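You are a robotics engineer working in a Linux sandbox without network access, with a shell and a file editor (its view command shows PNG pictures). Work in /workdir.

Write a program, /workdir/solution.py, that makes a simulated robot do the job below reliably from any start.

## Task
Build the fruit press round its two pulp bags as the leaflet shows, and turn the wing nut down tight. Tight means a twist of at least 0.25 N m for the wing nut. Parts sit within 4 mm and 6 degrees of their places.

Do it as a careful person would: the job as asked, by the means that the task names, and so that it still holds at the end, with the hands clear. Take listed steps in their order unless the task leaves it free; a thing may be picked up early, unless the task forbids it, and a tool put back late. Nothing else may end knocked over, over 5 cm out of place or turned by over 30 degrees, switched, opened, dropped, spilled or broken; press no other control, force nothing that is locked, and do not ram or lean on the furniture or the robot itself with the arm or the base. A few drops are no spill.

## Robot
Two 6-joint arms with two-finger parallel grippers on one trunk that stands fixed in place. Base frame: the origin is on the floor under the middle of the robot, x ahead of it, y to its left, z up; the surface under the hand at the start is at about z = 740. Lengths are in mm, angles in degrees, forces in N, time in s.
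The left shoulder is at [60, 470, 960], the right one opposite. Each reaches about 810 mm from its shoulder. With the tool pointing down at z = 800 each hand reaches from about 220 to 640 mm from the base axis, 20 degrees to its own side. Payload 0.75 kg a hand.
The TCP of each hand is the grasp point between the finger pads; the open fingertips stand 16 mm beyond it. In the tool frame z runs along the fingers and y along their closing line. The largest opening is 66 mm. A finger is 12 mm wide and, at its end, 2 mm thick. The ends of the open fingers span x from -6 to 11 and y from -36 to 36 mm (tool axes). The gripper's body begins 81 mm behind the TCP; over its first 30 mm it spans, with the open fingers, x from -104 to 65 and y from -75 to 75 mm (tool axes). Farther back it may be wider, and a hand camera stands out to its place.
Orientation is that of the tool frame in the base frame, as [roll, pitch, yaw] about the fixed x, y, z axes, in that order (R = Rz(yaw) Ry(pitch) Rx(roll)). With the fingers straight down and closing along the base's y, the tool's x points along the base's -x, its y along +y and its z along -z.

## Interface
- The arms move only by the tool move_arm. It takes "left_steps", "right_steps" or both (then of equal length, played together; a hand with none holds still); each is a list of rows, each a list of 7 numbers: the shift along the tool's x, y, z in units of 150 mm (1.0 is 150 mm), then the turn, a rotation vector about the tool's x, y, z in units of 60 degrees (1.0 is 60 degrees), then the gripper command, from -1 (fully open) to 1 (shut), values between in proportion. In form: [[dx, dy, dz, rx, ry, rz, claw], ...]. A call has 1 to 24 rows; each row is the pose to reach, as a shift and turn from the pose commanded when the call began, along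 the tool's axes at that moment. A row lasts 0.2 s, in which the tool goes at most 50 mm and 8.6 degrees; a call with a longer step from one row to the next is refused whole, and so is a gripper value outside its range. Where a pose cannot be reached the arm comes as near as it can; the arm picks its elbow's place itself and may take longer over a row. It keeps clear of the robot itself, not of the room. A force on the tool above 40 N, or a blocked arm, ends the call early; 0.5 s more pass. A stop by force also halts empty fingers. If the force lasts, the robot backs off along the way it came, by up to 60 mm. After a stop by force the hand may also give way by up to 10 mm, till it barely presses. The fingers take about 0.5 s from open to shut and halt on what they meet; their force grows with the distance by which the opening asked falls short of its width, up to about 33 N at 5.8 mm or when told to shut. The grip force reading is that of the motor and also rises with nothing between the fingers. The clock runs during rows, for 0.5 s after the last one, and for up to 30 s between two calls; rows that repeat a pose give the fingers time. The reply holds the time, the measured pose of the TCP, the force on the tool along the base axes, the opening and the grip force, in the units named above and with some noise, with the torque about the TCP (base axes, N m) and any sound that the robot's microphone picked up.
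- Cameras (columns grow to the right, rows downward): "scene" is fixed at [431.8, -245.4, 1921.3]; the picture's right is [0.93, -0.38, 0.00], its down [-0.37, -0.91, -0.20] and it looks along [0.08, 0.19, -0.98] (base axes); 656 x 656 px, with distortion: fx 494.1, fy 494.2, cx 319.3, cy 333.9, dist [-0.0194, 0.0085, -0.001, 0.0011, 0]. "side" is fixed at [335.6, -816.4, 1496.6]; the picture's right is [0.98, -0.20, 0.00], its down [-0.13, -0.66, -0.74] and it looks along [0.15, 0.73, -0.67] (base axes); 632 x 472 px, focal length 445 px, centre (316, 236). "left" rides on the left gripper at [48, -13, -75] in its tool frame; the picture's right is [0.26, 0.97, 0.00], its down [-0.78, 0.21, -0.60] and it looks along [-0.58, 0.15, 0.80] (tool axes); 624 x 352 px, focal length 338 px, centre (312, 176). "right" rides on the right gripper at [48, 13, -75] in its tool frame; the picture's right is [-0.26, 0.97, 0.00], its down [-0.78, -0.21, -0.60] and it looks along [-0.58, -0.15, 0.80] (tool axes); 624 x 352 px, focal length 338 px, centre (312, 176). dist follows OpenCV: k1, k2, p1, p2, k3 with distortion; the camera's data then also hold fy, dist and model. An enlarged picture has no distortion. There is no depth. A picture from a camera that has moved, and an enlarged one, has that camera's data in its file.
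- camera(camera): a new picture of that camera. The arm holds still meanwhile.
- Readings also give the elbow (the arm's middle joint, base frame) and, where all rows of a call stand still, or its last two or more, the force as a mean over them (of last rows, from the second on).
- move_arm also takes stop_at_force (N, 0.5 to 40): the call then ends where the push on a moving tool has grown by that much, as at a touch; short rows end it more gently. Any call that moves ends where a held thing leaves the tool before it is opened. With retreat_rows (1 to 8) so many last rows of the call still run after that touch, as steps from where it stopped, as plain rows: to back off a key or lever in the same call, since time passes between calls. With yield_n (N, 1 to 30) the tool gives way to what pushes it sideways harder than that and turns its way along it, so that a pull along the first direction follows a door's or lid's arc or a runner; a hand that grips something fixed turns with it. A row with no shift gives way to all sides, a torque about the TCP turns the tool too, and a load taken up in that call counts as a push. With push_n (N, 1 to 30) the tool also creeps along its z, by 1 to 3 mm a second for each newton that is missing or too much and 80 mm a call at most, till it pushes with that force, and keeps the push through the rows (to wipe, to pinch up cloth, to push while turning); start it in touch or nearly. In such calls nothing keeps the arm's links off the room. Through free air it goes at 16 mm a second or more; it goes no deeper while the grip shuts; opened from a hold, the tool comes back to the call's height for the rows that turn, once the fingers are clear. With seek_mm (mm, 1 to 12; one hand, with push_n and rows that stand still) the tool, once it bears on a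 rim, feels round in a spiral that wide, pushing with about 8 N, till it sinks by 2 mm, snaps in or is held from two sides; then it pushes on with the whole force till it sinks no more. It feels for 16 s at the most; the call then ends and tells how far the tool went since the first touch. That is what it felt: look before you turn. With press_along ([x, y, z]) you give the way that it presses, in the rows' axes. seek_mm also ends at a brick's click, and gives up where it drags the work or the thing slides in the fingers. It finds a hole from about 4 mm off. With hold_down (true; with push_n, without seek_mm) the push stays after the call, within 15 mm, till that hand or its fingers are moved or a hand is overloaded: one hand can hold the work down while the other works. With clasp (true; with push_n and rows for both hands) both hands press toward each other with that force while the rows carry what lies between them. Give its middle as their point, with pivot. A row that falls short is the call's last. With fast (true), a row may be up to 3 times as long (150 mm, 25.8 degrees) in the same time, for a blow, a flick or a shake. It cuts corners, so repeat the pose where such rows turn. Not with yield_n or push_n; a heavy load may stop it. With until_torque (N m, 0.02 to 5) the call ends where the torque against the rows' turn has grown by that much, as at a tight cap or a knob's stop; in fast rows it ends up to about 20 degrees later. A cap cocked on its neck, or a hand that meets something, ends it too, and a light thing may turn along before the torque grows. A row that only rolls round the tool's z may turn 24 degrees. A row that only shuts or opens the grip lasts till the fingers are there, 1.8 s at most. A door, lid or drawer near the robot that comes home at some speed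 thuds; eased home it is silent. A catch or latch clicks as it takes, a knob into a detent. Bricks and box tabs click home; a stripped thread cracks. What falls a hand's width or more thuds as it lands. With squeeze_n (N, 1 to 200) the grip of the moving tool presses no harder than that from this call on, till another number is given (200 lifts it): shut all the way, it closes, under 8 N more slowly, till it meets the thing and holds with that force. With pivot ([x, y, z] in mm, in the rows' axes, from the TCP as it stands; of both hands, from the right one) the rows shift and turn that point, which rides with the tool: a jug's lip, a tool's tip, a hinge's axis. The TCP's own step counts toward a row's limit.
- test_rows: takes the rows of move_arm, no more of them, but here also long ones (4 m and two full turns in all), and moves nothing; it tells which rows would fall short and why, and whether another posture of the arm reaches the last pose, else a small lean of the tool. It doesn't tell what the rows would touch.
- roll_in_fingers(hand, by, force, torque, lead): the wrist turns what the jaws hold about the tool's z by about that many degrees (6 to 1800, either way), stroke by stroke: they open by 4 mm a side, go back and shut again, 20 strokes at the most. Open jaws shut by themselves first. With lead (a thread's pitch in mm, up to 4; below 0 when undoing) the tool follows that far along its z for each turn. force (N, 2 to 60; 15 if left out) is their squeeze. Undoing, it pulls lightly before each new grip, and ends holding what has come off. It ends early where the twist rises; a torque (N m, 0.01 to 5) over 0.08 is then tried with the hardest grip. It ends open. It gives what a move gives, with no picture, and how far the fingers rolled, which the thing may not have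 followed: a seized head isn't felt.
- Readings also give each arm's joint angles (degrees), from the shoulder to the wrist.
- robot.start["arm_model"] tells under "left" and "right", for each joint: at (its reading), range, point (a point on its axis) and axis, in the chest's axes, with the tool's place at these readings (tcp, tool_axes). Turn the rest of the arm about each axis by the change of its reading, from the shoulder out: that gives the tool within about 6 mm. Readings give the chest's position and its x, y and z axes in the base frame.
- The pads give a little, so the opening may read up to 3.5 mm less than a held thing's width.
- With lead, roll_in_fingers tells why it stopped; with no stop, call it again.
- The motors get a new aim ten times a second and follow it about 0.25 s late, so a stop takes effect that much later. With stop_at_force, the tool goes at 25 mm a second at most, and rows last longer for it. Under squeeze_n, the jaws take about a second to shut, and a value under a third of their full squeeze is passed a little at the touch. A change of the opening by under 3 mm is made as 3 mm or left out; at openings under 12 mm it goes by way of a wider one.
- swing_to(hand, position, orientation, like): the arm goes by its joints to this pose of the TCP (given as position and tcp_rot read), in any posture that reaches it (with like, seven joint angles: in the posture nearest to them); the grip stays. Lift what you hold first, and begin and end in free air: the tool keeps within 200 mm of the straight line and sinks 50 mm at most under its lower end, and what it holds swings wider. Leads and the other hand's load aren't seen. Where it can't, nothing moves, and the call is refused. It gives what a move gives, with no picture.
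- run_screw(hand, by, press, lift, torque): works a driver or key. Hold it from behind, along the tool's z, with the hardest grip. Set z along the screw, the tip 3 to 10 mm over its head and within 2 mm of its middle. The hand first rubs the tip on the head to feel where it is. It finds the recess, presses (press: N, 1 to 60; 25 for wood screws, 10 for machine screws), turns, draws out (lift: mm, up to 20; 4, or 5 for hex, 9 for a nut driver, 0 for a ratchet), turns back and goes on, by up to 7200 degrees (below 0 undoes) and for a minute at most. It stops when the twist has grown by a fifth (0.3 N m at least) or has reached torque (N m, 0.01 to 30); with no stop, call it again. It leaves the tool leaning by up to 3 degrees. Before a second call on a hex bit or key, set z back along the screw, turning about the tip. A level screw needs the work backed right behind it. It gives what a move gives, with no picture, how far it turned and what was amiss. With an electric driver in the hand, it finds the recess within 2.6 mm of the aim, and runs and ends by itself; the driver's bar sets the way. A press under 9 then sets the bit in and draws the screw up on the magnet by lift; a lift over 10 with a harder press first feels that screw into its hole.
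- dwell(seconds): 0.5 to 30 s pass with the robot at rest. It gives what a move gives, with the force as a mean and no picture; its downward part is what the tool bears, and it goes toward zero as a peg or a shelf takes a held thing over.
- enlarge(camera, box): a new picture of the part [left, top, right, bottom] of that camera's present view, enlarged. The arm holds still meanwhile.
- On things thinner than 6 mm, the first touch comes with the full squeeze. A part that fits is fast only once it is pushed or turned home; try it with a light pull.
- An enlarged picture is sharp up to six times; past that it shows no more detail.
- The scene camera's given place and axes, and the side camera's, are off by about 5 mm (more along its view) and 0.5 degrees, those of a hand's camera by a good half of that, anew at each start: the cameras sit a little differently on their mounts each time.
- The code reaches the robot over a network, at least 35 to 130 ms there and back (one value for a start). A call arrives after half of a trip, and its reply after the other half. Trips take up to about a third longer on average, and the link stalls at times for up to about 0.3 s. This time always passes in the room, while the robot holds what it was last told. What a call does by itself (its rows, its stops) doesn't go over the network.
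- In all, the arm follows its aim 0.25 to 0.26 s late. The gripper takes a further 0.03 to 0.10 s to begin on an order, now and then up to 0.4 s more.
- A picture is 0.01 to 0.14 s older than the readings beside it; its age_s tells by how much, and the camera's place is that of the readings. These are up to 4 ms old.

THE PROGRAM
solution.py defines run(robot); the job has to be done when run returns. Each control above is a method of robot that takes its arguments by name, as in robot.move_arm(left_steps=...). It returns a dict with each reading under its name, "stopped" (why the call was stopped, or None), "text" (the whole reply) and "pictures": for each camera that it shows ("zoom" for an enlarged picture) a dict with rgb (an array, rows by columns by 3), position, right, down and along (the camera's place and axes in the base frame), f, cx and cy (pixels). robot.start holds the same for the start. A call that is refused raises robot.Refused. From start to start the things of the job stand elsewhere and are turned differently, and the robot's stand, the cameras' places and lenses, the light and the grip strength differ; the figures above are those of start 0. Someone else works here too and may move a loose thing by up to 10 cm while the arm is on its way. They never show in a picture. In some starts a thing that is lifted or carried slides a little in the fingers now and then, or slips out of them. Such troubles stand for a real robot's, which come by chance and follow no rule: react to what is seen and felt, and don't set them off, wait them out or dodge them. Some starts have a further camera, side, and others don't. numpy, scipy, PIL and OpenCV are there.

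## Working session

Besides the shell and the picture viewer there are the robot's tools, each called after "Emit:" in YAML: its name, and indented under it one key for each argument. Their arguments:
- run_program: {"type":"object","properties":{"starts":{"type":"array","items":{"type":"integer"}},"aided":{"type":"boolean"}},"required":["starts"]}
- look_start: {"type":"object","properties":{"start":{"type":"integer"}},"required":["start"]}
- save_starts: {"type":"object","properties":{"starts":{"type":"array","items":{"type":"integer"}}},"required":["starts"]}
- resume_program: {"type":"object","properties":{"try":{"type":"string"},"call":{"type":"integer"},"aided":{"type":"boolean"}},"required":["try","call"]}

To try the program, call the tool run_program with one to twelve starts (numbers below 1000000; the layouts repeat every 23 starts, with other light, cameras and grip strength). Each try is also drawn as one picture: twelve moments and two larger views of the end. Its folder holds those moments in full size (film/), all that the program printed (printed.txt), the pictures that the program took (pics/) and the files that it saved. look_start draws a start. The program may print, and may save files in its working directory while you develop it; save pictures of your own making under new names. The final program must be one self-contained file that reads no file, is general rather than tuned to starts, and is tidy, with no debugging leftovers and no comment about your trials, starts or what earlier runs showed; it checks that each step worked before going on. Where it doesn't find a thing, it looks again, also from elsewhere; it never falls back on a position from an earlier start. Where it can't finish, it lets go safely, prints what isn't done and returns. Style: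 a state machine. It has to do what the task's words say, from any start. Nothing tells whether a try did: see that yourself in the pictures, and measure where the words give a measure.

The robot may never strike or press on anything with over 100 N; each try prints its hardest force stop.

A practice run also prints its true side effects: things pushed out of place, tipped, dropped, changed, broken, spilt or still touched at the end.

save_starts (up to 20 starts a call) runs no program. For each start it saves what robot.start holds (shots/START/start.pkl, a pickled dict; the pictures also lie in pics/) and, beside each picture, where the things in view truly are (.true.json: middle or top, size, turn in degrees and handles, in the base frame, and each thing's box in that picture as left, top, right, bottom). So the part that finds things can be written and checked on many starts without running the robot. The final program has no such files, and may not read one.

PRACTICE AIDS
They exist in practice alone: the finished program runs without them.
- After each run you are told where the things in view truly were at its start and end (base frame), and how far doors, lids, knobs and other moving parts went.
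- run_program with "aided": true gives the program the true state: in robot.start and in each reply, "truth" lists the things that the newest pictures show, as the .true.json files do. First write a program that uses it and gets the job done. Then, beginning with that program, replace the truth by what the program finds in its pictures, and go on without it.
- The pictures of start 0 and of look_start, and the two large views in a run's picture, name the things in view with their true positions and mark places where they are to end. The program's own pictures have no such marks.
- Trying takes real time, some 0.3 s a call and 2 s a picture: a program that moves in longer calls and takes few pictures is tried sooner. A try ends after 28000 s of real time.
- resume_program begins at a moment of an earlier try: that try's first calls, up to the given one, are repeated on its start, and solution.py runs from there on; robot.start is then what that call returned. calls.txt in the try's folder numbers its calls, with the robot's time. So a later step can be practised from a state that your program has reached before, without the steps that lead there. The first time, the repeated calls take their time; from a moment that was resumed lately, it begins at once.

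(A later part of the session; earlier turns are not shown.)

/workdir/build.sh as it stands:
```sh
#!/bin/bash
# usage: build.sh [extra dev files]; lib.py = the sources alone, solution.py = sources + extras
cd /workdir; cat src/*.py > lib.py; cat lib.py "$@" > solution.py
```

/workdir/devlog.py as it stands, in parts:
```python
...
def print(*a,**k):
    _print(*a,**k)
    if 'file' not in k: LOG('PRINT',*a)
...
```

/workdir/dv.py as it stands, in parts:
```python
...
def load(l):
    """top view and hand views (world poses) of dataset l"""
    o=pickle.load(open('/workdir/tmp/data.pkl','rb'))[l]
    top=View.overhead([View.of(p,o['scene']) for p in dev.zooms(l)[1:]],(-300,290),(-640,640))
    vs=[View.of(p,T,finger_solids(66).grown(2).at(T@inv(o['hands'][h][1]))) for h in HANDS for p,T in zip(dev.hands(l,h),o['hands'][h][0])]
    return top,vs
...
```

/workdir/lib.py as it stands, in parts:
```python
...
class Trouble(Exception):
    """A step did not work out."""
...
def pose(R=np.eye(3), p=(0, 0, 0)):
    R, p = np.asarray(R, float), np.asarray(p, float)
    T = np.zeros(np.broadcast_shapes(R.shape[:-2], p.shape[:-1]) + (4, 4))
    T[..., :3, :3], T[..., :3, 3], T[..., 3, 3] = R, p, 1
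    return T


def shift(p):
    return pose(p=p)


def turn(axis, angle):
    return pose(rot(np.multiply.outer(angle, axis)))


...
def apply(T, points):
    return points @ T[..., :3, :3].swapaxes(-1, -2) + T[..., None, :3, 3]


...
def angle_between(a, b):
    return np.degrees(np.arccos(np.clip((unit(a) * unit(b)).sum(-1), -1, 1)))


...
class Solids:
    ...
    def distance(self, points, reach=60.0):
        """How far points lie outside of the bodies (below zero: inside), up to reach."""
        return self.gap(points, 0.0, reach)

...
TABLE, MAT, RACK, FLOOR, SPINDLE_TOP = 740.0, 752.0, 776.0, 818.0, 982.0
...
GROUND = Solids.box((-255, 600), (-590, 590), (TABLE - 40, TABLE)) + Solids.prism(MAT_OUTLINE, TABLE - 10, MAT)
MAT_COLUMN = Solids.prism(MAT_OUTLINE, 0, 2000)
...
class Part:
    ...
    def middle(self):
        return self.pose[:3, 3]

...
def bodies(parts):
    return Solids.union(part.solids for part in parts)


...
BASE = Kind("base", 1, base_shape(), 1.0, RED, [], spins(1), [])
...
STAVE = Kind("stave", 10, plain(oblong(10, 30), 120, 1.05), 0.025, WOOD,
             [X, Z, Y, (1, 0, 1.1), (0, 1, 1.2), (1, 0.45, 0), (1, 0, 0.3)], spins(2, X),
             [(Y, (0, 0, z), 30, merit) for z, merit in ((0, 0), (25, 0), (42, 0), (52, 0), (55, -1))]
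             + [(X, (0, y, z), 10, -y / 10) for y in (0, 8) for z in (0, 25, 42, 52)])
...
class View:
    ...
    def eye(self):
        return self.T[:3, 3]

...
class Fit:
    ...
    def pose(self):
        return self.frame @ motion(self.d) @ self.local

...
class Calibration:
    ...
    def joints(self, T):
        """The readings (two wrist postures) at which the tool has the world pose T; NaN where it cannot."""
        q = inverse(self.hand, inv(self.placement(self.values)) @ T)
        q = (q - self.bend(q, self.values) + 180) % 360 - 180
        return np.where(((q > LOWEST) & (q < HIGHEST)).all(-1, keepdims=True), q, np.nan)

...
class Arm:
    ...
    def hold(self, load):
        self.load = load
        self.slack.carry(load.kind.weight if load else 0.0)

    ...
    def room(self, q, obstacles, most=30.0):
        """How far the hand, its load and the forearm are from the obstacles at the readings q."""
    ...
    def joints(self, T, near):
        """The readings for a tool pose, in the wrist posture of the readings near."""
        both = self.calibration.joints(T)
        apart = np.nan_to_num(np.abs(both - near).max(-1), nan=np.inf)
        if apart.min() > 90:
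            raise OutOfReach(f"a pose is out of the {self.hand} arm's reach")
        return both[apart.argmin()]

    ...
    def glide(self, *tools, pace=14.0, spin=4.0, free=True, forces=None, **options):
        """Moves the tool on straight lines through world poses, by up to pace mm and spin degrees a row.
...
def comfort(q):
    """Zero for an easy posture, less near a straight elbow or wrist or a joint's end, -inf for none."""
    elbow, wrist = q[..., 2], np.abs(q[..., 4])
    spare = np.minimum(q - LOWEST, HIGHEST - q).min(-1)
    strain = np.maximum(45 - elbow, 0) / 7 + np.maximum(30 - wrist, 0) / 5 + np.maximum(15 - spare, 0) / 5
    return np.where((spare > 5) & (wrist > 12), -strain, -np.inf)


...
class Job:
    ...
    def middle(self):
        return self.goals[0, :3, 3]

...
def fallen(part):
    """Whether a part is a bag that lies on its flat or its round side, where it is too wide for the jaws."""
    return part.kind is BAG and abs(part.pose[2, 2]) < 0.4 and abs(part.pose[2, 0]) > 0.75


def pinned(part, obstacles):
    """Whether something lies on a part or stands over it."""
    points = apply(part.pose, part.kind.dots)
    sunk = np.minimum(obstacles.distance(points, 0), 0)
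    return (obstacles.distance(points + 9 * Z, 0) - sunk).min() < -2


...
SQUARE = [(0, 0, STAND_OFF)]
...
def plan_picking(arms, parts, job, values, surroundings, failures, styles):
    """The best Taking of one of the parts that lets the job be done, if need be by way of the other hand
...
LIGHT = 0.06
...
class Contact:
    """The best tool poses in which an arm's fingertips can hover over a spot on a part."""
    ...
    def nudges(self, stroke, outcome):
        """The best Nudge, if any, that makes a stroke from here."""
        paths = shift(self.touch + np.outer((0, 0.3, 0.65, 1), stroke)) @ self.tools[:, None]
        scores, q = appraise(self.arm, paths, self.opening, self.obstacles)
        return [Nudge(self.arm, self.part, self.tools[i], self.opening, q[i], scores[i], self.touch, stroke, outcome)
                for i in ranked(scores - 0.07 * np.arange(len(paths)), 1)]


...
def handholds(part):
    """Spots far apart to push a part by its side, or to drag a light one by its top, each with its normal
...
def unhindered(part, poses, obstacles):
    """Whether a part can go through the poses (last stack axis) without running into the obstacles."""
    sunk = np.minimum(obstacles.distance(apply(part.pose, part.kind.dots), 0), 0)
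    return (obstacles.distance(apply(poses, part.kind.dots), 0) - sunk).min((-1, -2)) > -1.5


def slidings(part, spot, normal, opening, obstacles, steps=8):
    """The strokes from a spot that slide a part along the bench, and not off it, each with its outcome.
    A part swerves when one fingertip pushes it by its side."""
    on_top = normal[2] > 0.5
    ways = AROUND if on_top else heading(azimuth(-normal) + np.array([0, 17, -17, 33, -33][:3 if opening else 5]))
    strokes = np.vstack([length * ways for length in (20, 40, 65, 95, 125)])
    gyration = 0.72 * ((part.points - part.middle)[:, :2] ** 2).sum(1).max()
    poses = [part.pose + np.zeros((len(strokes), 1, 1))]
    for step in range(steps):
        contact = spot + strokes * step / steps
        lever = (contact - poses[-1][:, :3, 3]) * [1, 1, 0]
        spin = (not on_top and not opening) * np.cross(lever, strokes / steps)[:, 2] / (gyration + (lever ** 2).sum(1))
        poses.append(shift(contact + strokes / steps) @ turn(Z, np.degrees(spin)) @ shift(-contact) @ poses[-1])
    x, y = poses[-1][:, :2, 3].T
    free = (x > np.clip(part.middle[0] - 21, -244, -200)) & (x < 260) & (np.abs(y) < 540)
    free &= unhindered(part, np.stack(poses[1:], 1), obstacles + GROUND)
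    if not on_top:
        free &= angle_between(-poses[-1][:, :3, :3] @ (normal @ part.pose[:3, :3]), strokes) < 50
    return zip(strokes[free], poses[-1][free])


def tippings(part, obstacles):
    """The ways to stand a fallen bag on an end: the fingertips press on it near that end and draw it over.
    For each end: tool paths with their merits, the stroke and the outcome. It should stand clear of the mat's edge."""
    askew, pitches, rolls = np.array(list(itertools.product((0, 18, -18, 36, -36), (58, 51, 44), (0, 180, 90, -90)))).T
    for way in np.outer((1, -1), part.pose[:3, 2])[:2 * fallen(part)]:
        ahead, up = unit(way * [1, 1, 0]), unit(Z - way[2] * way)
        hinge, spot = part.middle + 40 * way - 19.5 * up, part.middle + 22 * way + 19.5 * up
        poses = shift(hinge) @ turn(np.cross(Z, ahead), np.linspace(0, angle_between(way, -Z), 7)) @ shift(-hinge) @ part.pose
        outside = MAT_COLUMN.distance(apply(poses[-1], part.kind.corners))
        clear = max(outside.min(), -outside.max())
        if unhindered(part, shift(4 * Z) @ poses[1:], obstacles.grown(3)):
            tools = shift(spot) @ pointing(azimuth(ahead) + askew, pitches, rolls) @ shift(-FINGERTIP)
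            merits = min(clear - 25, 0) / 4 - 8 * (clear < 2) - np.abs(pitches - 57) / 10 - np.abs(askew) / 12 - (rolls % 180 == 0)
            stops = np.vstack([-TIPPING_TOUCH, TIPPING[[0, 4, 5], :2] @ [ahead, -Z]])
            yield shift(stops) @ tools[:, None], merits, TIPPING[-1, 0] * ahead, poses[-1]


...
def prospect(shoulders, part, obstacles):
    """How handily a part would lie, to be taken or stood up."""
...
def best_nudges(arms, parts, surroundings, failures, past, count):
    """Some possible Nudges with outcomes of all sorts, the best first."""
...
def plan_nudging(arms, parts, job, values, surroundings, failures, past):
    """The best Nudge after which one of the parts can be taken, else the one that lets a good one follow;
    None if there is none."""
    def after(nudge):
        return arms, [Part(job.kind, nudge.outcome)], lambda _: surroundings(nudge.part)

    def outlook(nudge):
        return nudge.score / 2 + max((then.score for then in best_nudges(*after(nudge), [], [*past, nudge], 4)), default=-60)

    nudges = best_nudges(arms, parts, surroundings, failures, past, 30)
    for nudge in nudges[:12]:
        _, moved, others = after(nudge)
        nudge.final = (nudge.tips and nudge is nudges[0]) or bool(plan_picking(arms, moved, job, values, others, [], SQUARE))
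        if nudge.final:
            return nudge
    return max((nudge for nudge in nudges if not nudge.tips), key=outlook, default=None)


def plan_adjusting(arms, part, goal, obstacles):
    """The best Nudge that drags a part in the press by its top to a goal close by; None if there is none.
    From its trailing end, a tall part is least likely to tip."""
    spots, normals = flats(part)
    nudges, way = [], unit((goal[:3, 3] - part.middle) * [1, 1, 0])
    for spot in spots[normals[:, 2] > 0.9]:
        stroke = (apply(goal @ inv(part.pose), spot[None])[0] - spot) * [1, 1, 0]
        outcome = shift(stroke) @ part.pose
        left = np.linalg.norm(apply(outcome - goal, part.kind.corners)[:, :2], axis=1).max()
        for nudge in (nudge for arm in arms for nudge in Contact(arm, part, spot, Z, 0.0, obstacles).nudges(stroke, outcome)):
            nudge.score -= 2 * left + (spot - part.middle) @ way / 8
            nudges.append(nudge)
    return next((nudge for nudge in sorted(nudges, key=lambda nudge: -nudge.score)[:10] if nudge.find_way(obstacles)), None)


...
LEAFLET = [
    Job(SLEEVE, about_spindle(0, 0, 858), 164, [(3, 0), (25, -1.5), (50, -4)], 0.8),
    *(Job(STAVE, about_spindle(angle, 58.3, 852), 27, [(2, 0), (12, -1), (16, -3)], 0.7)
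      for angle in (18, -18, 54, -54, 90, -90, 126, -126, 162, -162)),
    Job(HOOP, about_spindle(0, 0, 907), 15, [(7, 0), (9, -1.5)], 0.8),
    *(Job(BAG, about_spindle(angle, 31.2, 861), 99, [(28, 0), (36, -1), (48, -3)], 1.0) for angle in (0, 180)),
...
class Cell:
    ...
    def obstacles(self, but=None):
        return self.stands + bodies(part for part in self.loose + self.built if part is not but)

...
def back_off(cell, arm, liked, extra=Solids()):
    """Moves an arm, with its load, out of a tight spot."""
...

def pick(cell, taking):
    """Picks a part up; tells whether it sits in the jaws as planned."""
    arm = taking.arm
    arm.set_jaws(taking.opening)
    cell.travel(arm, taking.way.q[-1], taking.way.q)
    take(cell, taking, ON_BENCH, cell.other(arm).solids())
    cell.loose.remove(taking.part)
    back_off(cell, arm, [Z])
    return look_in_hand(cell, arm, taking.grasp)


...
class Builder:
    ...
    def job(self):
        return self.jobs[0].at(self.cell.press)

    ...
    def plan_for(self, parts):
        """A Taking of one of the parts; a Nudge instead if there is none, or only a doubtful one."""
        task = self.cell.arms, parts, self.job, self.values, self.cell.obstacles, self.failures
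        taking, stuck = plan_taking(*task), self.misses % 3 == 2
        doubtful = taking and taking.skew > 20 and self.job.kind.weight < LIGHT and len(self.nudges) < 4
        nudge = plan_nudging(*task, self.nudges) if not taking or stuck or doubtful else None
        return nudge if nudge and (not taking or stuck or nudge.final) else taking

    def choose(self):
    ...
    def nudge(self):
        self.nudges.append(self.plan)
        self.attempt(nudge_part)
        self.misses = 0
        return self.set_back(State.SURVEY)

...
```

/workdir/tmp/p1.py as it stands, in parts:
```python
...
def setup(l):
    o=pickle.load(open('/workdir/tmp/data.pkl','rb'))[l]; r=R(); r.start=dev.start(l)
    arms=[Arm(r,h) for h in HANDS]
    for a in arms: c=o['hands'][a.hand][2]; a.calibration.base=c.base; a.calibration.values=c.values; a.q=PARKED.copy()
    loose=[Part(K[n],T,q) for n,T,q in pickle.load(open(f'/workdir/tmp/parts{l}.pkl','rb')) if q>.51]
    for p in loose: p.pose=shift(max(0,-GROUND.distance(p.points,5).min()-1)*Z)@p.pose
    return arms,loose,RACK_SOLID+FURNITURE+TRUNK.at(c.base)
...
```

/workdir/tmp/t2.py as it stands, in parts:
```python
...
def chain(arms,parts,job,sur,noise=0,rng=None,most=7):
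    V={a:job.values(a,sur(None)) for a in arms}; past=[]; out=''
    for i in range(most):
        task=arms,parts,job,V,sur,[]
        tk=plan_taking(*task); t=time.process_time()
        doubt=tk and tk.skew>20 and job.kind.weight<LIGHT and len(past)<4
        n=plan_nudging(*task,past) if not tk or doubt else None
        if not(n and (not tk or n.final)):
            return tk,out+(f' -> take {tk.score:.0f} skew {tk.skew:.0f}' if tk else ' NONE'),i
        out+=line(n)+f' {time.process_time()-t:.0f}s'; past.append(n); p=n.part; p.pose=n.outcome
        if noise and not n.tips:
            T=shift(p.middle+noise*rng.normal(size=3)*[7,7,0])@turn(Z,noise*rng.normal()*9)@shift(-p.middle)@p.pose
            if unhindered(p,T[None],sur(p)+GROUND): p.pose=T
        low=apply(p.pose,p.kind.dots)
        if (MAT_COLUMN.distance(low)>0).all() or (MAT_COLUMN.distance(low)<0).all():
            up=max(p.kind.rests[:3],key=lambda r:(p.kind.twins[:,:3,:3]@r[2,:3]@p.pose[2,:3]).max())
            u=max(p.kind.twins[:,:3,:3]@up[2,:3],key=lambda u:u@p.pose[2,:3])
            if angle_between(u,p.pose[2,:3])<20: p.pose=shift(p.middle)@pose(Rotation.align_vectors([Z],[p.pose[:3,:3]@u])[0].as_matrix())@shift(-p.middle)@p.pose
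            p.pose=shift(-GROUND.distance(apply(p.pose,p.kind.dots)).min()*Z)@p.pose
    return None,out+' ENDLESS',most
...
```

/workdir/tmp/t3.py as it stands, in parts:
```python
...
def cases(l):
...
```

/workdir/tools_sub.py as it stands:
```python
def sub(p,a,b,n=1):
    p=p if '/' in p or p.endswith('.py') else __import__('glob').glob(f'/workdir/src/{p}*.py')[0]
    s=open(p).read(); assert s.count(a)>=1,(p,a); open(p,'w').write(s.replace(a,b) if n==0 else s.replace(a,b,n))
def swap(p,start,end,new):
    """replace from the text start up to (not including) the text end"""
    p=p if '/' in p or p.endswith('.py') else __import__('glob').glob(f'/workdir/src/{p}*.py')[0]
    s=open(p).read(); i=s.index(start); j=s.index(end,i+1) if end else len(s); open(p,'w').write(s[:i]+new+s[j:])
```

```bash
cd /workdir; cat > tmp/ed.py <<'E'
from tools_sub import *
sub('52','''    for nudge in nudges[:12]:
        _, moved, others = after(nudge)
        nudge.final = (nudge.tips and nudge is nudges[0]) or bool(plan_picking(arms, moved, job, values, others, [], SQUARE))
''','''    for nudge in nudges[:1 if nudges and fallen(nudges[0].part) else 12]:
        _, moved, others = after(nudge)
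        nudge.final = nudge.tips or bool(plan_picking(arms, moved, job, values, others, [], SQUARE))
''')
E
PYTHONPATH=. python tmp/ed.py; ./build.sh; cat > tmp/t4.py <<'E'
import sys,os; sys.path.insert(0,'/workdir/tmp')
from t3 import *
for l,at in ((17,(121,226)),(15,(131,180)),(1,(110,144))):
    j,L=cases(l)[0]; arms,_,stands=setup(l); loose=[Part(K[n],T) for n,T in L if n!='stave' or np.hypot(*(T[:2,3]-at))<9]; built=[Part(BASE,np.eye(4))]+[Part(x.kind,x.goals[0]) for x in LEAFLET[:10]]
    p=[p for p in loose if p.kind is STAVE][0]; ob=stands+bodies(x for x in loose+built if x is not p); sh=np.array([a.shoulder for a in arms])
    print(l,p.middle.round(),p.pose[:3,0].round(2),p.pose[:3,1].round(2),'pinned',pinned(p,ob),'prospect',prospect(sh,p,ob))
    for h in handholds(p):
        c=Contact(arms[0],p,*h,ob); sl=list(slidings(p,*h,ob)); ok=[(prospect(sh,Part(STAVE,o),ob),s) for s,o in sl if len(c.tools) and c.nudges(s,o)]
        print('  ',h[0].round(),h[1].round(1),len(c.tools),len(sl),len(ok),*(max(ok,key=lambda x:x[0]) if ok else ()))
E
timeout 300 ./py tmp/t4.py | sed 's/  */ /g'
```

```text
17 [121. 226. 754.] [ 0.69 -0. 0.72] [-0.72 -0. 0.69] pinned False prospect -35.0383415222168
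 [124. 224. 758.] [ 0.7 -0. 0.7] 17 55 37 -33.33333349227905 [40. 0. 0.]
 [125. 277. 758.] [ 0.7 -0. 0.7] 18 55 43 -33.33333349227905 [40. 0. 0.]
 [125. 173. 757.] [ 0.7 -0. 0.7] 7 55 28 -33.33333349227905 [38.04 12.36 0. ]
 [120. 200. 762.] [ 0.7 -0. 0.7] 18 55 37 -33.33333349227905 [40. 0. 0.]
 [124. 248. 758.] [ 0.7 -0. 0.7] 18 55 43 -33.33333349227905 [40. 0. 0.]
15 [131. 180. 752.] [ 0.41 -0.03 0.91] [-0.91 0.05 0.41] pinned False prospect -16.04956766935055
 [132. 178. 757.] [ 0.4 -0. 0.9] 16 57 30 -13.604152176558813 [ 0. 125. 0.]
 [136. 230. 757.] [ 0.4 -0. 0.9] 18 57 37 -13.604152176558813 [ 0. 125. 0.]
 [130. 127. 756.] [ 0.4 -0. 0.9] 6 57 17 -13.604152176558813 [ 0. 125. 0.]
 [126. 154. 759.] [ 0.4 -0. 0.9] 12 57 30 -13.604152176558813 [ 0. 125. 0.]
 [133. 202. 757.] [ 0.4 -0. 0.9] 18 57 35 -13.604152176558813 [ 0. 125. 0.]
 [120. 200. 756.] [-0.9 0. 0.4] 8 18 5 -19.346747844093972 [ 16.19 -11.75 -0. ]
 [140. 127. 748.] [ 0.9 -0. -0.4] 0 0 0
 [148. 231. 748.] [ 0.9 -0. -0.4] 0 0 0
 [114. 141. 757.] [-0.9 0. 0.4] 6 15 0
 [146. 182. 747.] [ 0.9 -0. -0.4] 0 0 0
 [130. 240. 755.] [0.1 1. 0. ] 18 13 13 -13.27646507443028 [-13.85 -37.52 -0. ]
 [121. 229. 757.] [-0.9 0. 0.4] 18 15 11 -20.443091108712025 [ 16.19 -11.75 -0. ]
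 [117. 168. 756.] [-0.9 0. 0.4] 6 19 7 -14.886495482304646 [ 16.19 -11.75 -0. ]
 [142. 157. 748.] [ 0.9 -0. -0.4] 0 0 0
 [144. 197. 749.] [ 0.9 -0. -0.4] 0 0 0
 [142. 141. 747.] [ 0.9 -0. -0.4] 0 0 0
 [117. 153. 756.] [-0.9 0. 0.4] 2 17 0
1 [110. 144. 757.] [-0.02 0.01 1. ] [-0.94 0.34 -0.02] pinned False prospect -13.807271384868688
 [108. 143. 762.] [-0. 0. 1.] 7 57 9 -9.996300627343011 [ 38.63 118.88 0. ]
 [127. 192. 762.] [-0. 0. 1.] 12 57 22 -9.996300627343018 [ 38.63 118.88 0. ]
 [ 92. 94. 762.] [-0. 0. 1.] 3 57 6 -9.996300627343011 [ 38.63 118.88 0. ]
 [ 95. 121. 762.] [-0. 0. 1.] 7 57 16 -12.896465578155372 [23.51 32.36 0. ]
 [116. 165. 762.] [-0. 0. 1.] 9 57 15 -9.996300627343011 [ 38.63 118.88 0. ]
 [105. 177. 758.] [-0.9 0.3 -0. ] 2 18 0
 [ 96. 85. 757.] [-0.3 -0.9 0. ] 0 14 0
 [121. 133. 758.] [ 0.9 -0.3 0. ] 0 0 0
 [142. 188. 757.] [ 0.9 -0.3 0. ] 0 1 0
 [ 86. 124. 758.] [-0.9 0.3 -0. ] 6 18 3 -12.191316678207091 [19.97 -1.05 -0. ]
 [125. 202. 757.] [ 0.3 0.9 -0. ] 7 14 6 -14.324947411240565 [-12.04 -15.97 -0. ]
 [109. 98. 758.] [ 0.9 -0.3 0. ] 0 3 0
 [130. 155. 757.] [ 0.9 -0.3 0. ] 0 0 0
 [ 78. 102. 757.] [-0.9 0.3 -0. ] 4 16 3 -12.634141635988449 [18.79 -6.84 -0. ]
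 [ 98. 156. 757.] [-0.9 0.3 -0. ] 0 22 0
 [112. 195. 757.] [-0.9 0.3 -0. ] 0 16 0
 [116. 118. 757.] [ 0.9 -0.3 0. ] 0 0 0
```

```bash
cd /workdir; cat > tmp/ed.py <<'E'
from tools_sub import *
swap('52','    free &= unhindered(part, np.stack','def tippings(','''    poses = np.stack(poses[1:], 1)
    free &= unhindered(part, poses, obstacles) & unhindered(part, pose(part.pose[:3, :3], poses[..., :3, 3]), GROUND)
    if not on_top:
        free &= angle_between(-poses[:, -1, :3, :3] @ (normal @ part.pose[:3, :3]), strokes) < 50
    return zip(strokes[free], (settled(part.kind, T, obstacles) for T in poses[free, -1]))


''')
sub('52','''def slidings(''','''def settled(kind, T, obstacles):
    """How a part comes to lie from the pose T if there is nothing but level ground under it."""
    points = apply(T, kind.dots)
    outside = MAT_COLUMN.distance(points, 1)
    if outside.min() < 0 < outside.max() or obstacles.distance(points - 6 * Z, 1).min() < 0:
        return T
    ups = np.vstack([np.eye(3), -np.eye(3)]) @ T[:3, :3].T
    R = Rotation.align_vectors([Z], [ups[ups[:, 2].argmax()]])[0].as_matrix() @ T[:3, :3]
    return pose(R, [*T[:2, 3], (MAT if outside.max() <= 0 else TABLE) - (kind.corners @ R[2]).min()])


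def slidings(''')
sub('80','''        doubtful = taking and taking.skew > 20 and self.job.kind.weight < LIGHT and len(self.nudges) < 4
        nudge = plan_nudging(*task, self.nudges) if not taking or stuck or doubtful else None
        return nudge if nudge and (not taking or stuck or nudge.final) else taking
''','''        doubtful = taking and taking.skew > 20 and self.job.kind.weight < LIGHT and len(self.nudges) % 4 < 3
        nudge = plan_nudging(*task, self.nudges) if not taking or stuck or doubtful else None
        return nudge if nudge and (not taking or stuck or nudge.final or taking.score < 3) else taking
''')
sub('tmp/t2.py','len(past)<4','len(past)%4<3')
sub('tmp/t2.py','(not tk or n.final)','(not tk or n.final or tk.score<3)')
E
PYTHONPATH=. python tmp/ed.py; ./build.sh; time timeout 570 ./py tmp/t3.py 1 9 15 17 16
```

```text
1 stave [110 144 757]ax[-0.3 -0.9 0 ] [111 296 757]ax[-0.1 -1 -0 ]
 side l tip[115 224 757] dir[0.5 -0.1 -0.8] q3 64 stroke[33 89 0] to [115 375 757] ax[0.4 -0.9 -0 ] sc 3.3F 2s -> take 12 skew 0
1 stave [110 144 757]ax[-0.3 -0.9 0 ]
 top l tip[126 192 769] dir[0.5 -0.2 -0.8] q3 54 stroke[29 90 0] to [139 234 757] ax[-0.3 -0.9 0 ] sc -11.6 19s
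 side l tip[122 164 757] dir[0.5 -0.2 -0.8] q3 48 stroke[7 125 0] to [164 352 757] ax[-0.6 -0.8 0 ] sc -4.4 37s
 side l tip[158 301 758] dir[0.5 -0.3 -0.8] q3 56 stroke[-70 103 0] to [124 418 757] ax[-1 0.2 0 ] sc 8.8F 2s -> take 11 skew 0
1 bag [-30 -477 762]ax[0.7 -0.7 0.1]
 two r tip[-74 -434 756] dir[0.3 -0.3 -0.9] q3 107 stroke[32 -57 -0] to [ 2 -534 762] ax[0.7 -0.7 0.1] sc 1.7 9s
 TIP r tip[-14 -519 790] dir[0.4 -0.4 -0.8] q3 102 stroke[-61 58 -0] to [-41 -493 780] ax[0 -0 1] sc 10.9F 0s -> take 8 skew 0
9 bag [152 -135 762]ax[0.5 0.8 -0 ]
 side r tip[101 -168 763] dir[0.4 0.4 -0.8] q3 70 stroke[36 17 0] to [188 -117 759] ax[0.5 0.9 -0 ] sc -21.0 8s
 TIP r tip[176 -136 790] dir[0.5 0.4 -0.8] q3 46 stroke[-44 -72 -0] to [157 -168 780] ax[0 0 1] sc -6.9F 1s -> take 7 skew 18
15 stave [20 131 757]ax[-1 -0.1 0 ] [131 180 752]ax[-0.1 -1 -0 ]
 top l tip[18 132 769] dir[0.2 -0.1 -1 ] q3 60 stroke[-125 0 0] to [-105 131 757] ax[-1 -0.1 -0 ] sc 6.7F 3s -> take 13 skew 0
15 stave [131 180 752]ax[-0.1 -1 -0 ]
 top l tip[135 178 763] dir[0.4 -0.4 -0.8] q3 60 stroke[39 119 0] to [169 299 745] ax[-0.1 -1 0 ] sc -7.4 37s
 side l tip[173 226 745] dir[0.5 -0.2 -0.8] q3 54 stroke[33 89 0] to [173 378 745] ax[0.4 -0.9 0 ] sc 4.9F 2s -> take 9 skew 0
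17 stave [-44 140 757]ax[0.4 -0.9 0 ] [121 226 754]ax[0 -1 -0]
 side l tip[-16 143 759] dir[0.1 -0.1 -1 ] q3 74 stroke[-117 -45 -0] to [-159 101 757] ax[0 -1 0] sc 9.0F 3s -> take 12 skew 0
17 stave [121 226 754]ax[0 -1 -0]
 top l tip[129 277 763] dir[0.4 -0 -0.9] q3 64 stroke[39 119 0] to [160 345 745] ax[0 -1 0] sc -4.8 32s
 side l tip[168 273 745] dir[0.5 0.1 -0.8] q3 56 stroke[28 91 0] to [159 424 745] ax[0.5 -0.9 0 ] sc 7.0F 2s -> take 9 skew 0
16 bag [165 -271 761]ax[0.7 0.7 0.1]
 side r tip[109 -293 757] dir[0.4 0.3 -0.8] q3 81 stroke[67 68 0] to [231 -231 759] ax[1 0.2 0 ] sc -1.3 8s
 TIP r tip[210 -236 790] dir[0.6 0.1 -0.8] q3 48 stroke[-82 -19 -0] to [174 -244 780] ax[0 0 1] sc 10.5F 0s -> take 1 skew 35
real	2m5.050s
user	3m42.178s
sys	0m2.148s
```

```bash
cd /workdir; grep -n "STOPPED" runs/025_start111/log.txt | head -3 | cut -c1-250; n=$(grep -n "STOPPED" runs/025_start111/log.txt | head -1 | cut -d: -f1); sed -n "$((n-16)),$((n+6))p" runs/025_start111/log.txt | cut -c1-220; cat st; ./py - <<'E'
import sys; sys.path.insert(0,'/workdir/tmp')
from t3 import *
arms,loose,stands=setup(19)
for p in loose:
    if p.kind is STAVE: print(p.middle.round(),p.pose[:3,1].round(2),p.pose[:3,2].round(2))
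E
```

```text
142:204s c134 u44 STOPPED move_arm stopped in row 6 (left hand): the force on the tool passed its limit at 40 N (the readings are from after the stop); the commanded pose is now the measured one [([0.19, 0.01, -0.07], [1.7, -1.0, -1.6]), ([0.03, -0.0
145:207s c136 u44 STOPPED move_arm stopped in row 6 (left hand): the force on the tool passed its limit at 40 N (the readings are from after the stop); the commanded pose is now the measured one [([0.04, 0.03, -0.21], [2.9, -1.1, -0.3]), ([0.02, -0.0
148:209s c138 u44 STOPPED move_arm stopped in row 5 (left hand): the force on the tool passed its limit at 40 N (the readings are from after the stop); the commanded pose is now the measured one [([0.14, 0.01, -0.17], [4.9, 0.0, 2.5]), ([0.03, -0.03,
182s c121 u40     cam 44 q0.82 n257 [0.3 0.2 0.1] [0.04, -0.05, -0.02]
182s c121 u40   fit11 inspect sleeve q0.80 views [42, 43, 44] d [ 0.7  0.4  0.3 -0.2  0.3  0.2] at [  0.7   0.4 858.3]
182s c121 u40   MISFIT sleeve [0.2, 0.06] [ 0.7  0.4  0.3 -0.2  0.3  0.2]
182s c121 u40 CHOOSE stave 
182s c121 u44 PICK stave take stave[  0. 189. 812.] left w10 pad[ 0.  8. 52.] dir[0.0, -0.76, -0.65] q[  17.   36.   87.   64.   55. -108.] way[-0. 53. 45.] then None score 20.7 skew 0
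187s c122 u44   jaws l 20 -> 19.8 force 0.1
189s c123 u44   swing_to [ 26.  20.   0.  98.  37.  14. -65.] [25.8, 21.3, 0.0, 98.9, 38.1, 13.7, -66.2]
193s c125 u44   swing l [  11   29   89   60   62 -107] 3 err [-0.2  0.   0.2  0.2 -0.4 -0.6]
194s c126 u44   glide l 1mm miss [ 0.9  0.4 -0.9] F [-0.  0. -3.] open 19.8
194s c127 u44   fit12 close_in stave q0.70 views [45] d [ 0.9  0.3  2.1 -1.   0.5 -1.3] at [  0.9 189.5 814.2]
196s c128 u44   glide l 32mm miss [-0.1 -0.  -0.1] F [-8.  2.  2.] open 19.8
196s c129 u44   fit13 close_in stave q0.77 views [45, 46] d [ 0.7  1.3  2.6 -1.1  0.4 -1. ] at [  0.8 190.5 814.7]
198s c130 u44   glide l 34mm miss [ 1.6  0.2 -0.2] F [-6.  2.  2.] open 19.8
199s c131 u44   glide l 3mm miss [-0.8  1.9 -0.9] F [ 9. -1. -4.] open 19.8
200s c132 u44   glide l 4mm miss [ 2.8 -0.2 -0.2] F [-8.  2.  1.] open 19.8
202s c133 u44   jaws l 0 -> 9.0 force 28.2
204s c134 u44 STOPPED move_arm stopped in row 6 (left hand): the force on the tool passed its limit at 40 N (the readings are from after the stop); the commanded pose is now the measured one [([0.19, 0.01, -0.07], [1.7, 
204s c134 u44 PRINT PICK: the left arm stopped: stopped in row 6 (left hand): the force on the tool passed its limit at 40 N (the readings are from after the stop); the commanded pose is now the measured one
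204s c134 u44 RECOVER stave 
207s c136 u44 STOPPED move_arm stopped in row 6 (left hand): the force on the tool passed its limit at 40 N (the readings are from after the stop); the commanded pose is now the measured one [([0.04, 0.03, -0.21], [2.9, 
207s c136 u44 PRINT RECOVER: the left arm stopped: stopped in row 6 (left hand): the force on the tool passed its limit at 40 N (the readings are from after the stop); the commanded pose is now the measured one
207s c136 u44 RECOVER stave 
209s c138 u44 STOPPED move_arm stopped in row 5 (left hand): the force on the tool passed its limit at 40 N (the readings are from after the stop); the commanded pose is now the measured one [([0.14, 0.01, -0.17], [4.9, 
#!/bin/bash
# st run start [from to]: states and troubles only
./lg $1 $2 ${3:-0} ${4:-99999} | grep -E "^[0-9]+s c[0-9]+ (PICK|NUDGE|ADJUST|EXAMINE|HAND_OVER|PUT|LAY_DOWN|PRINT|SURVEY|STOPPED|REFUSED|CRANK |TWIST )" | sed -E 's/ (stave|bag|hoop|board|block|plate|nut|sleeve) (take|put|pass take|nudge)//; s/ way\[[^]]*\]//; s/ in\[\[.*score/ score/; s/; the commanded.*//; s/move_arm stopped in //' | cut -c1-${W:-150}
[-208.  132.  758.] [-0.16  0.99 -0.  ] [-0.99 -0.16  0.01]
[-44. 365. 812.] [-0.44 -0.9   0.  ] [-0.  0.  1.]
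[  0. 439. 801.] [-1.   -0.09 -0.  ] [-0. -0.  1.]
[-64. 133. 757.] [-0.09  1.    0.  ] [-1.   -0.09 -0.  ]
[ 99. 405. 758.] [-0.39  0.92  0.01] [-0.92 -0.39 -0.  ]
[-143.  369.  757.] [-0.36 -0.93 -0.01] [ 0.93 -0.36  0.  ]
[-36. 212. 812.] [-0.94 -0.34 -0.  ] [-0. -0.  1.]
[-26. 410. 757.] [0.48 0.88 0.02] [-0.88  0.48 -0.  ]
[ 55. 278. 813.] [-0.88 -0.48 -0.  ] [-0. -0.  1.]
[  0. 189. 813.] [-0.02  1.   -0.  ] [-0.  0.  1.]
```

```bash
cd /workdir; grep -n "^class Trouble\|^class Stopped\|^class OutOfReach" -A2 src/*.py; cat > tmp/ed.py <<'E'
from tools_sub import *
sub('70','''def pick(cell, taking):''','''def work_loose(cell, arm):
    """Rocks a load that is jammed upright about its foot, pulling gently; tells whether it came up."""
    held, angles = arm.held, np.arange(-24, 25, 4)
    axis, foot = held.pose[:3, 1], held.middle - 48 * Z
    tools = shift(foot) @ turn(axis, angles) @ shift(-foot) @ arm.tool
    q = arm.calibration.joints(tools)[:, int(arm.q[4] < 0)]
    barred = ~np.isfinite(comfort(q)) | (arm.room(np.nan_to_num(q), bodies(cell.loose + cell.built)) < 2)
    ends = [len(angles) // 2 + way * max(np.append(barred[len(angles) // 2::way], True).argmax() - 1, 0) for way in (1, -1)]
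    forces = 12 * Z + np.outer((4, -4, 0), np.cross(axis, Z))
    for _ in range(30):
        risen = arm.held.middle[2] - held.middle[2]
        if risen > 30 or arm.opening < 4:
            return True
        arm.glide(*shift(risen * Z) @ tools[[*ends, len(angles) // 2]], forces=forces)
    return False


def lift(cell, arm):
    """Lifts the load off the bench; lets go of it if it is stuck."""
    try:
        return back_off(cell, arm, [Z])
    except Trouble:
        if arm.load.kind is STAVE and abs(arm.held.pose[2, 2]) > 0.9 and work_loose(cell, arm):
            return back_off(cell, arm, [Z])
    arm.glide(arm.tool, free=False)
    arm.hold(None)
    raise Trouble(f"what the {arm.hand} hand took does not come up")


def pick(cell, taking):''')
sub('70','''    cell.loose.remove(taking.part)
    back_off(cell, arm, [Z])
''','''    cell.loose.remove(taking.part)
    lift(cell, arm)
''')
sub('52','''            merits = min(clear - 25, 0) / 4 - 8 * (clear < 2) - np.abs(pitches - 57) / 10 - np.abs(askew) / 12 - (rolls % 180 == 0)
''','''            crossing = np.ptp(MAT_COLUMN.distance(poses[-1, :3, 3] + np.outer((0, 1), ahead))) ** 2
            merits = (crossing * (min(clear - 25, 0) / 4 - 8 * (clear < 2))
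                      - np.abs(pitches - 57) / 10 - np.abs(askew) / 12 - (rolls % 180 == 0))
''')
sub('52','It should stand clear of the mat\'s edge."""','''The mat's edge may be under
    the bag's side when it stands, but should not lie across its way."""''')
sub('52','''        return nudge.score / 2 + max((then.score for then in best_nudges(*after(nudge), [], [*past, nudge], 4)), default=-60)
''','''        following = [nudge] if nudge.tips else best_nudges(*after(nudge), [], [*past, nudge], 4)
        return nudge.score / 2 + max((then.score for then in following), default=-60)
''')
swap('52','    for nudge in nudges[:1 if','def plan_adjusting','''    for nudge in nudges[:12]:
        _, moved, others = after(nudge)
        nudge.final = nudge.score > 7 if nudge.tips else bool(plan_picking(arms, moved, job, values, others, [], SQUARE))
        if nudge.final:
            return nudge
    return max(nudges, key=outlook, default=None)


''')
E
PYTHONPATH=. python tmp/ed.py; ./build.sh; KIND=bag timeout 570 ./py tmp/t3.py 1 9 16 4 7 10 19
```

```text
src/10_geometry.py:20:class Trouble(Exception):
src/10_geometry.py-21-    """A step did not work out."""
src/10_geometry.py-22-
--
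src/10_geometry.py:24:class Stopped(Trouble):
src/10_geometry.py-25-    """A move ended early."""
src/10_geometry.py-26-
--
src/10_geometry.py:28:class OutOfReach(Trouble):
src/10_geometry.py-29-    """An arm cannot take up a pose."""
src/10_geometry.py-30-
1 bag [-30 -477 762]ax[0.7 -0.7 0.1]
 two r tip[-74 -434 756] dir[0.3 -0.3 -0.9] q3 107 stroke[32 -57 -0] to [ 2 -534 762] ax[0.7 -0.7 0.1] sc 4.9 11s
 TIP r tip[-14 -519 790] dir[0.4 -0.4 -0.8] q3 102 stroke[-61 58 -0] to [-41 -493 780] ax[0 -0 1] sc 13.7F 0s -> take 8 skew 0
9 bag [152 -135 762]ax[0.5 0.8 -0 ]
 TIP r tip[140 -153 793] dir[0.3 0.5 -0.8] q3 58 stroke[-45 -71 0] to [120 -185 783] ax[0 0 1] sc 5.2 8s -> take 13 skew 0
16 bag [165 -271 761]ax[0.7 0.7 0.1]
 side r tip[109 -293 757] dir[0.4 0.3 -0.8] q3 79 stroke[57 31 0] to [224 -248 759] ax[0.8 0.6 0 ] sc -1.7 10s
 TIP r tip[206 -261 790] dir[0.5 0.4 -0.8] q3 50 stroke[-68 -49 -0] to [176 -283 780] ax[0 0 1] sc 11.9F 0s -> take 7 skew 26
4 bag [174 -315 763]ax[-1 -0.2 -0.1]
 side r tip[124 -348 760] dir[0.7 0.4 -0.6] q3 98 stroke[64 -9 -0] to [219 -310 760] ax[-0.8 -0.6 0 ] sc 2.7 5s
 TIP r tip[202 -323 790] dir[0.4 0.3 -0.8] q3 56 stroke[-67 -51 0] to [172 -346 780] ax[-0 -0 -1] sc 13.3F 0s -> take 7 skew 0
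7 bag [174 -351 762]ax[-1 -0.3 -0.1]
 side r tip[114 -342 758] dir[0.5 -0.1 -0.8] q3 80 stroke[62 18 0] to [228 -349 760] ax[-1 0.1 0 ] sc 1.9 5s
 TIP r tip[207 -347 790] dir[0.5 -0 -0.8] q3 52 stroke[-84 7 0] to [169 -344 780] ax[-0 0 -1] sc 12.9F 0s -> take 7 skew 24
10 bag [31 -494 761]ax[0.1 1 -0.1]
 two r tip[36 -432 756] dir[-0 -0.5 -0.8] q3 75 stroke[-3 -40 -0] to [28 -534 759] ax[0.1 1 0 ] sc 4.3 3s
 TIP r tip[30 -512 790] dir[-0 -0.5 -0.8] q3 78 stroke[7 84 0] to [33 -474 780] ax[0 0 -1] sc 12.7F 0s -> take 8 skew 0
19 bag [168 -341 769]ax[-0.8 -0.6 0.1]
 two r tip[118 -378 773] dir[0.4 0.3 -0.8] q3 82 stroke[53 38 0] to [221 -303 760] ax[-0.8 -0.6 -0 ] sc 3.7 9s
 TIP r tip[203 -316 790] dir[0.4 0.3 -0.8] q3 50 stroke[-68 -49 0] to [172 -338 780] ax[-0 -0 -1] sc 12.8F 0s -> take 4 skew 12
```

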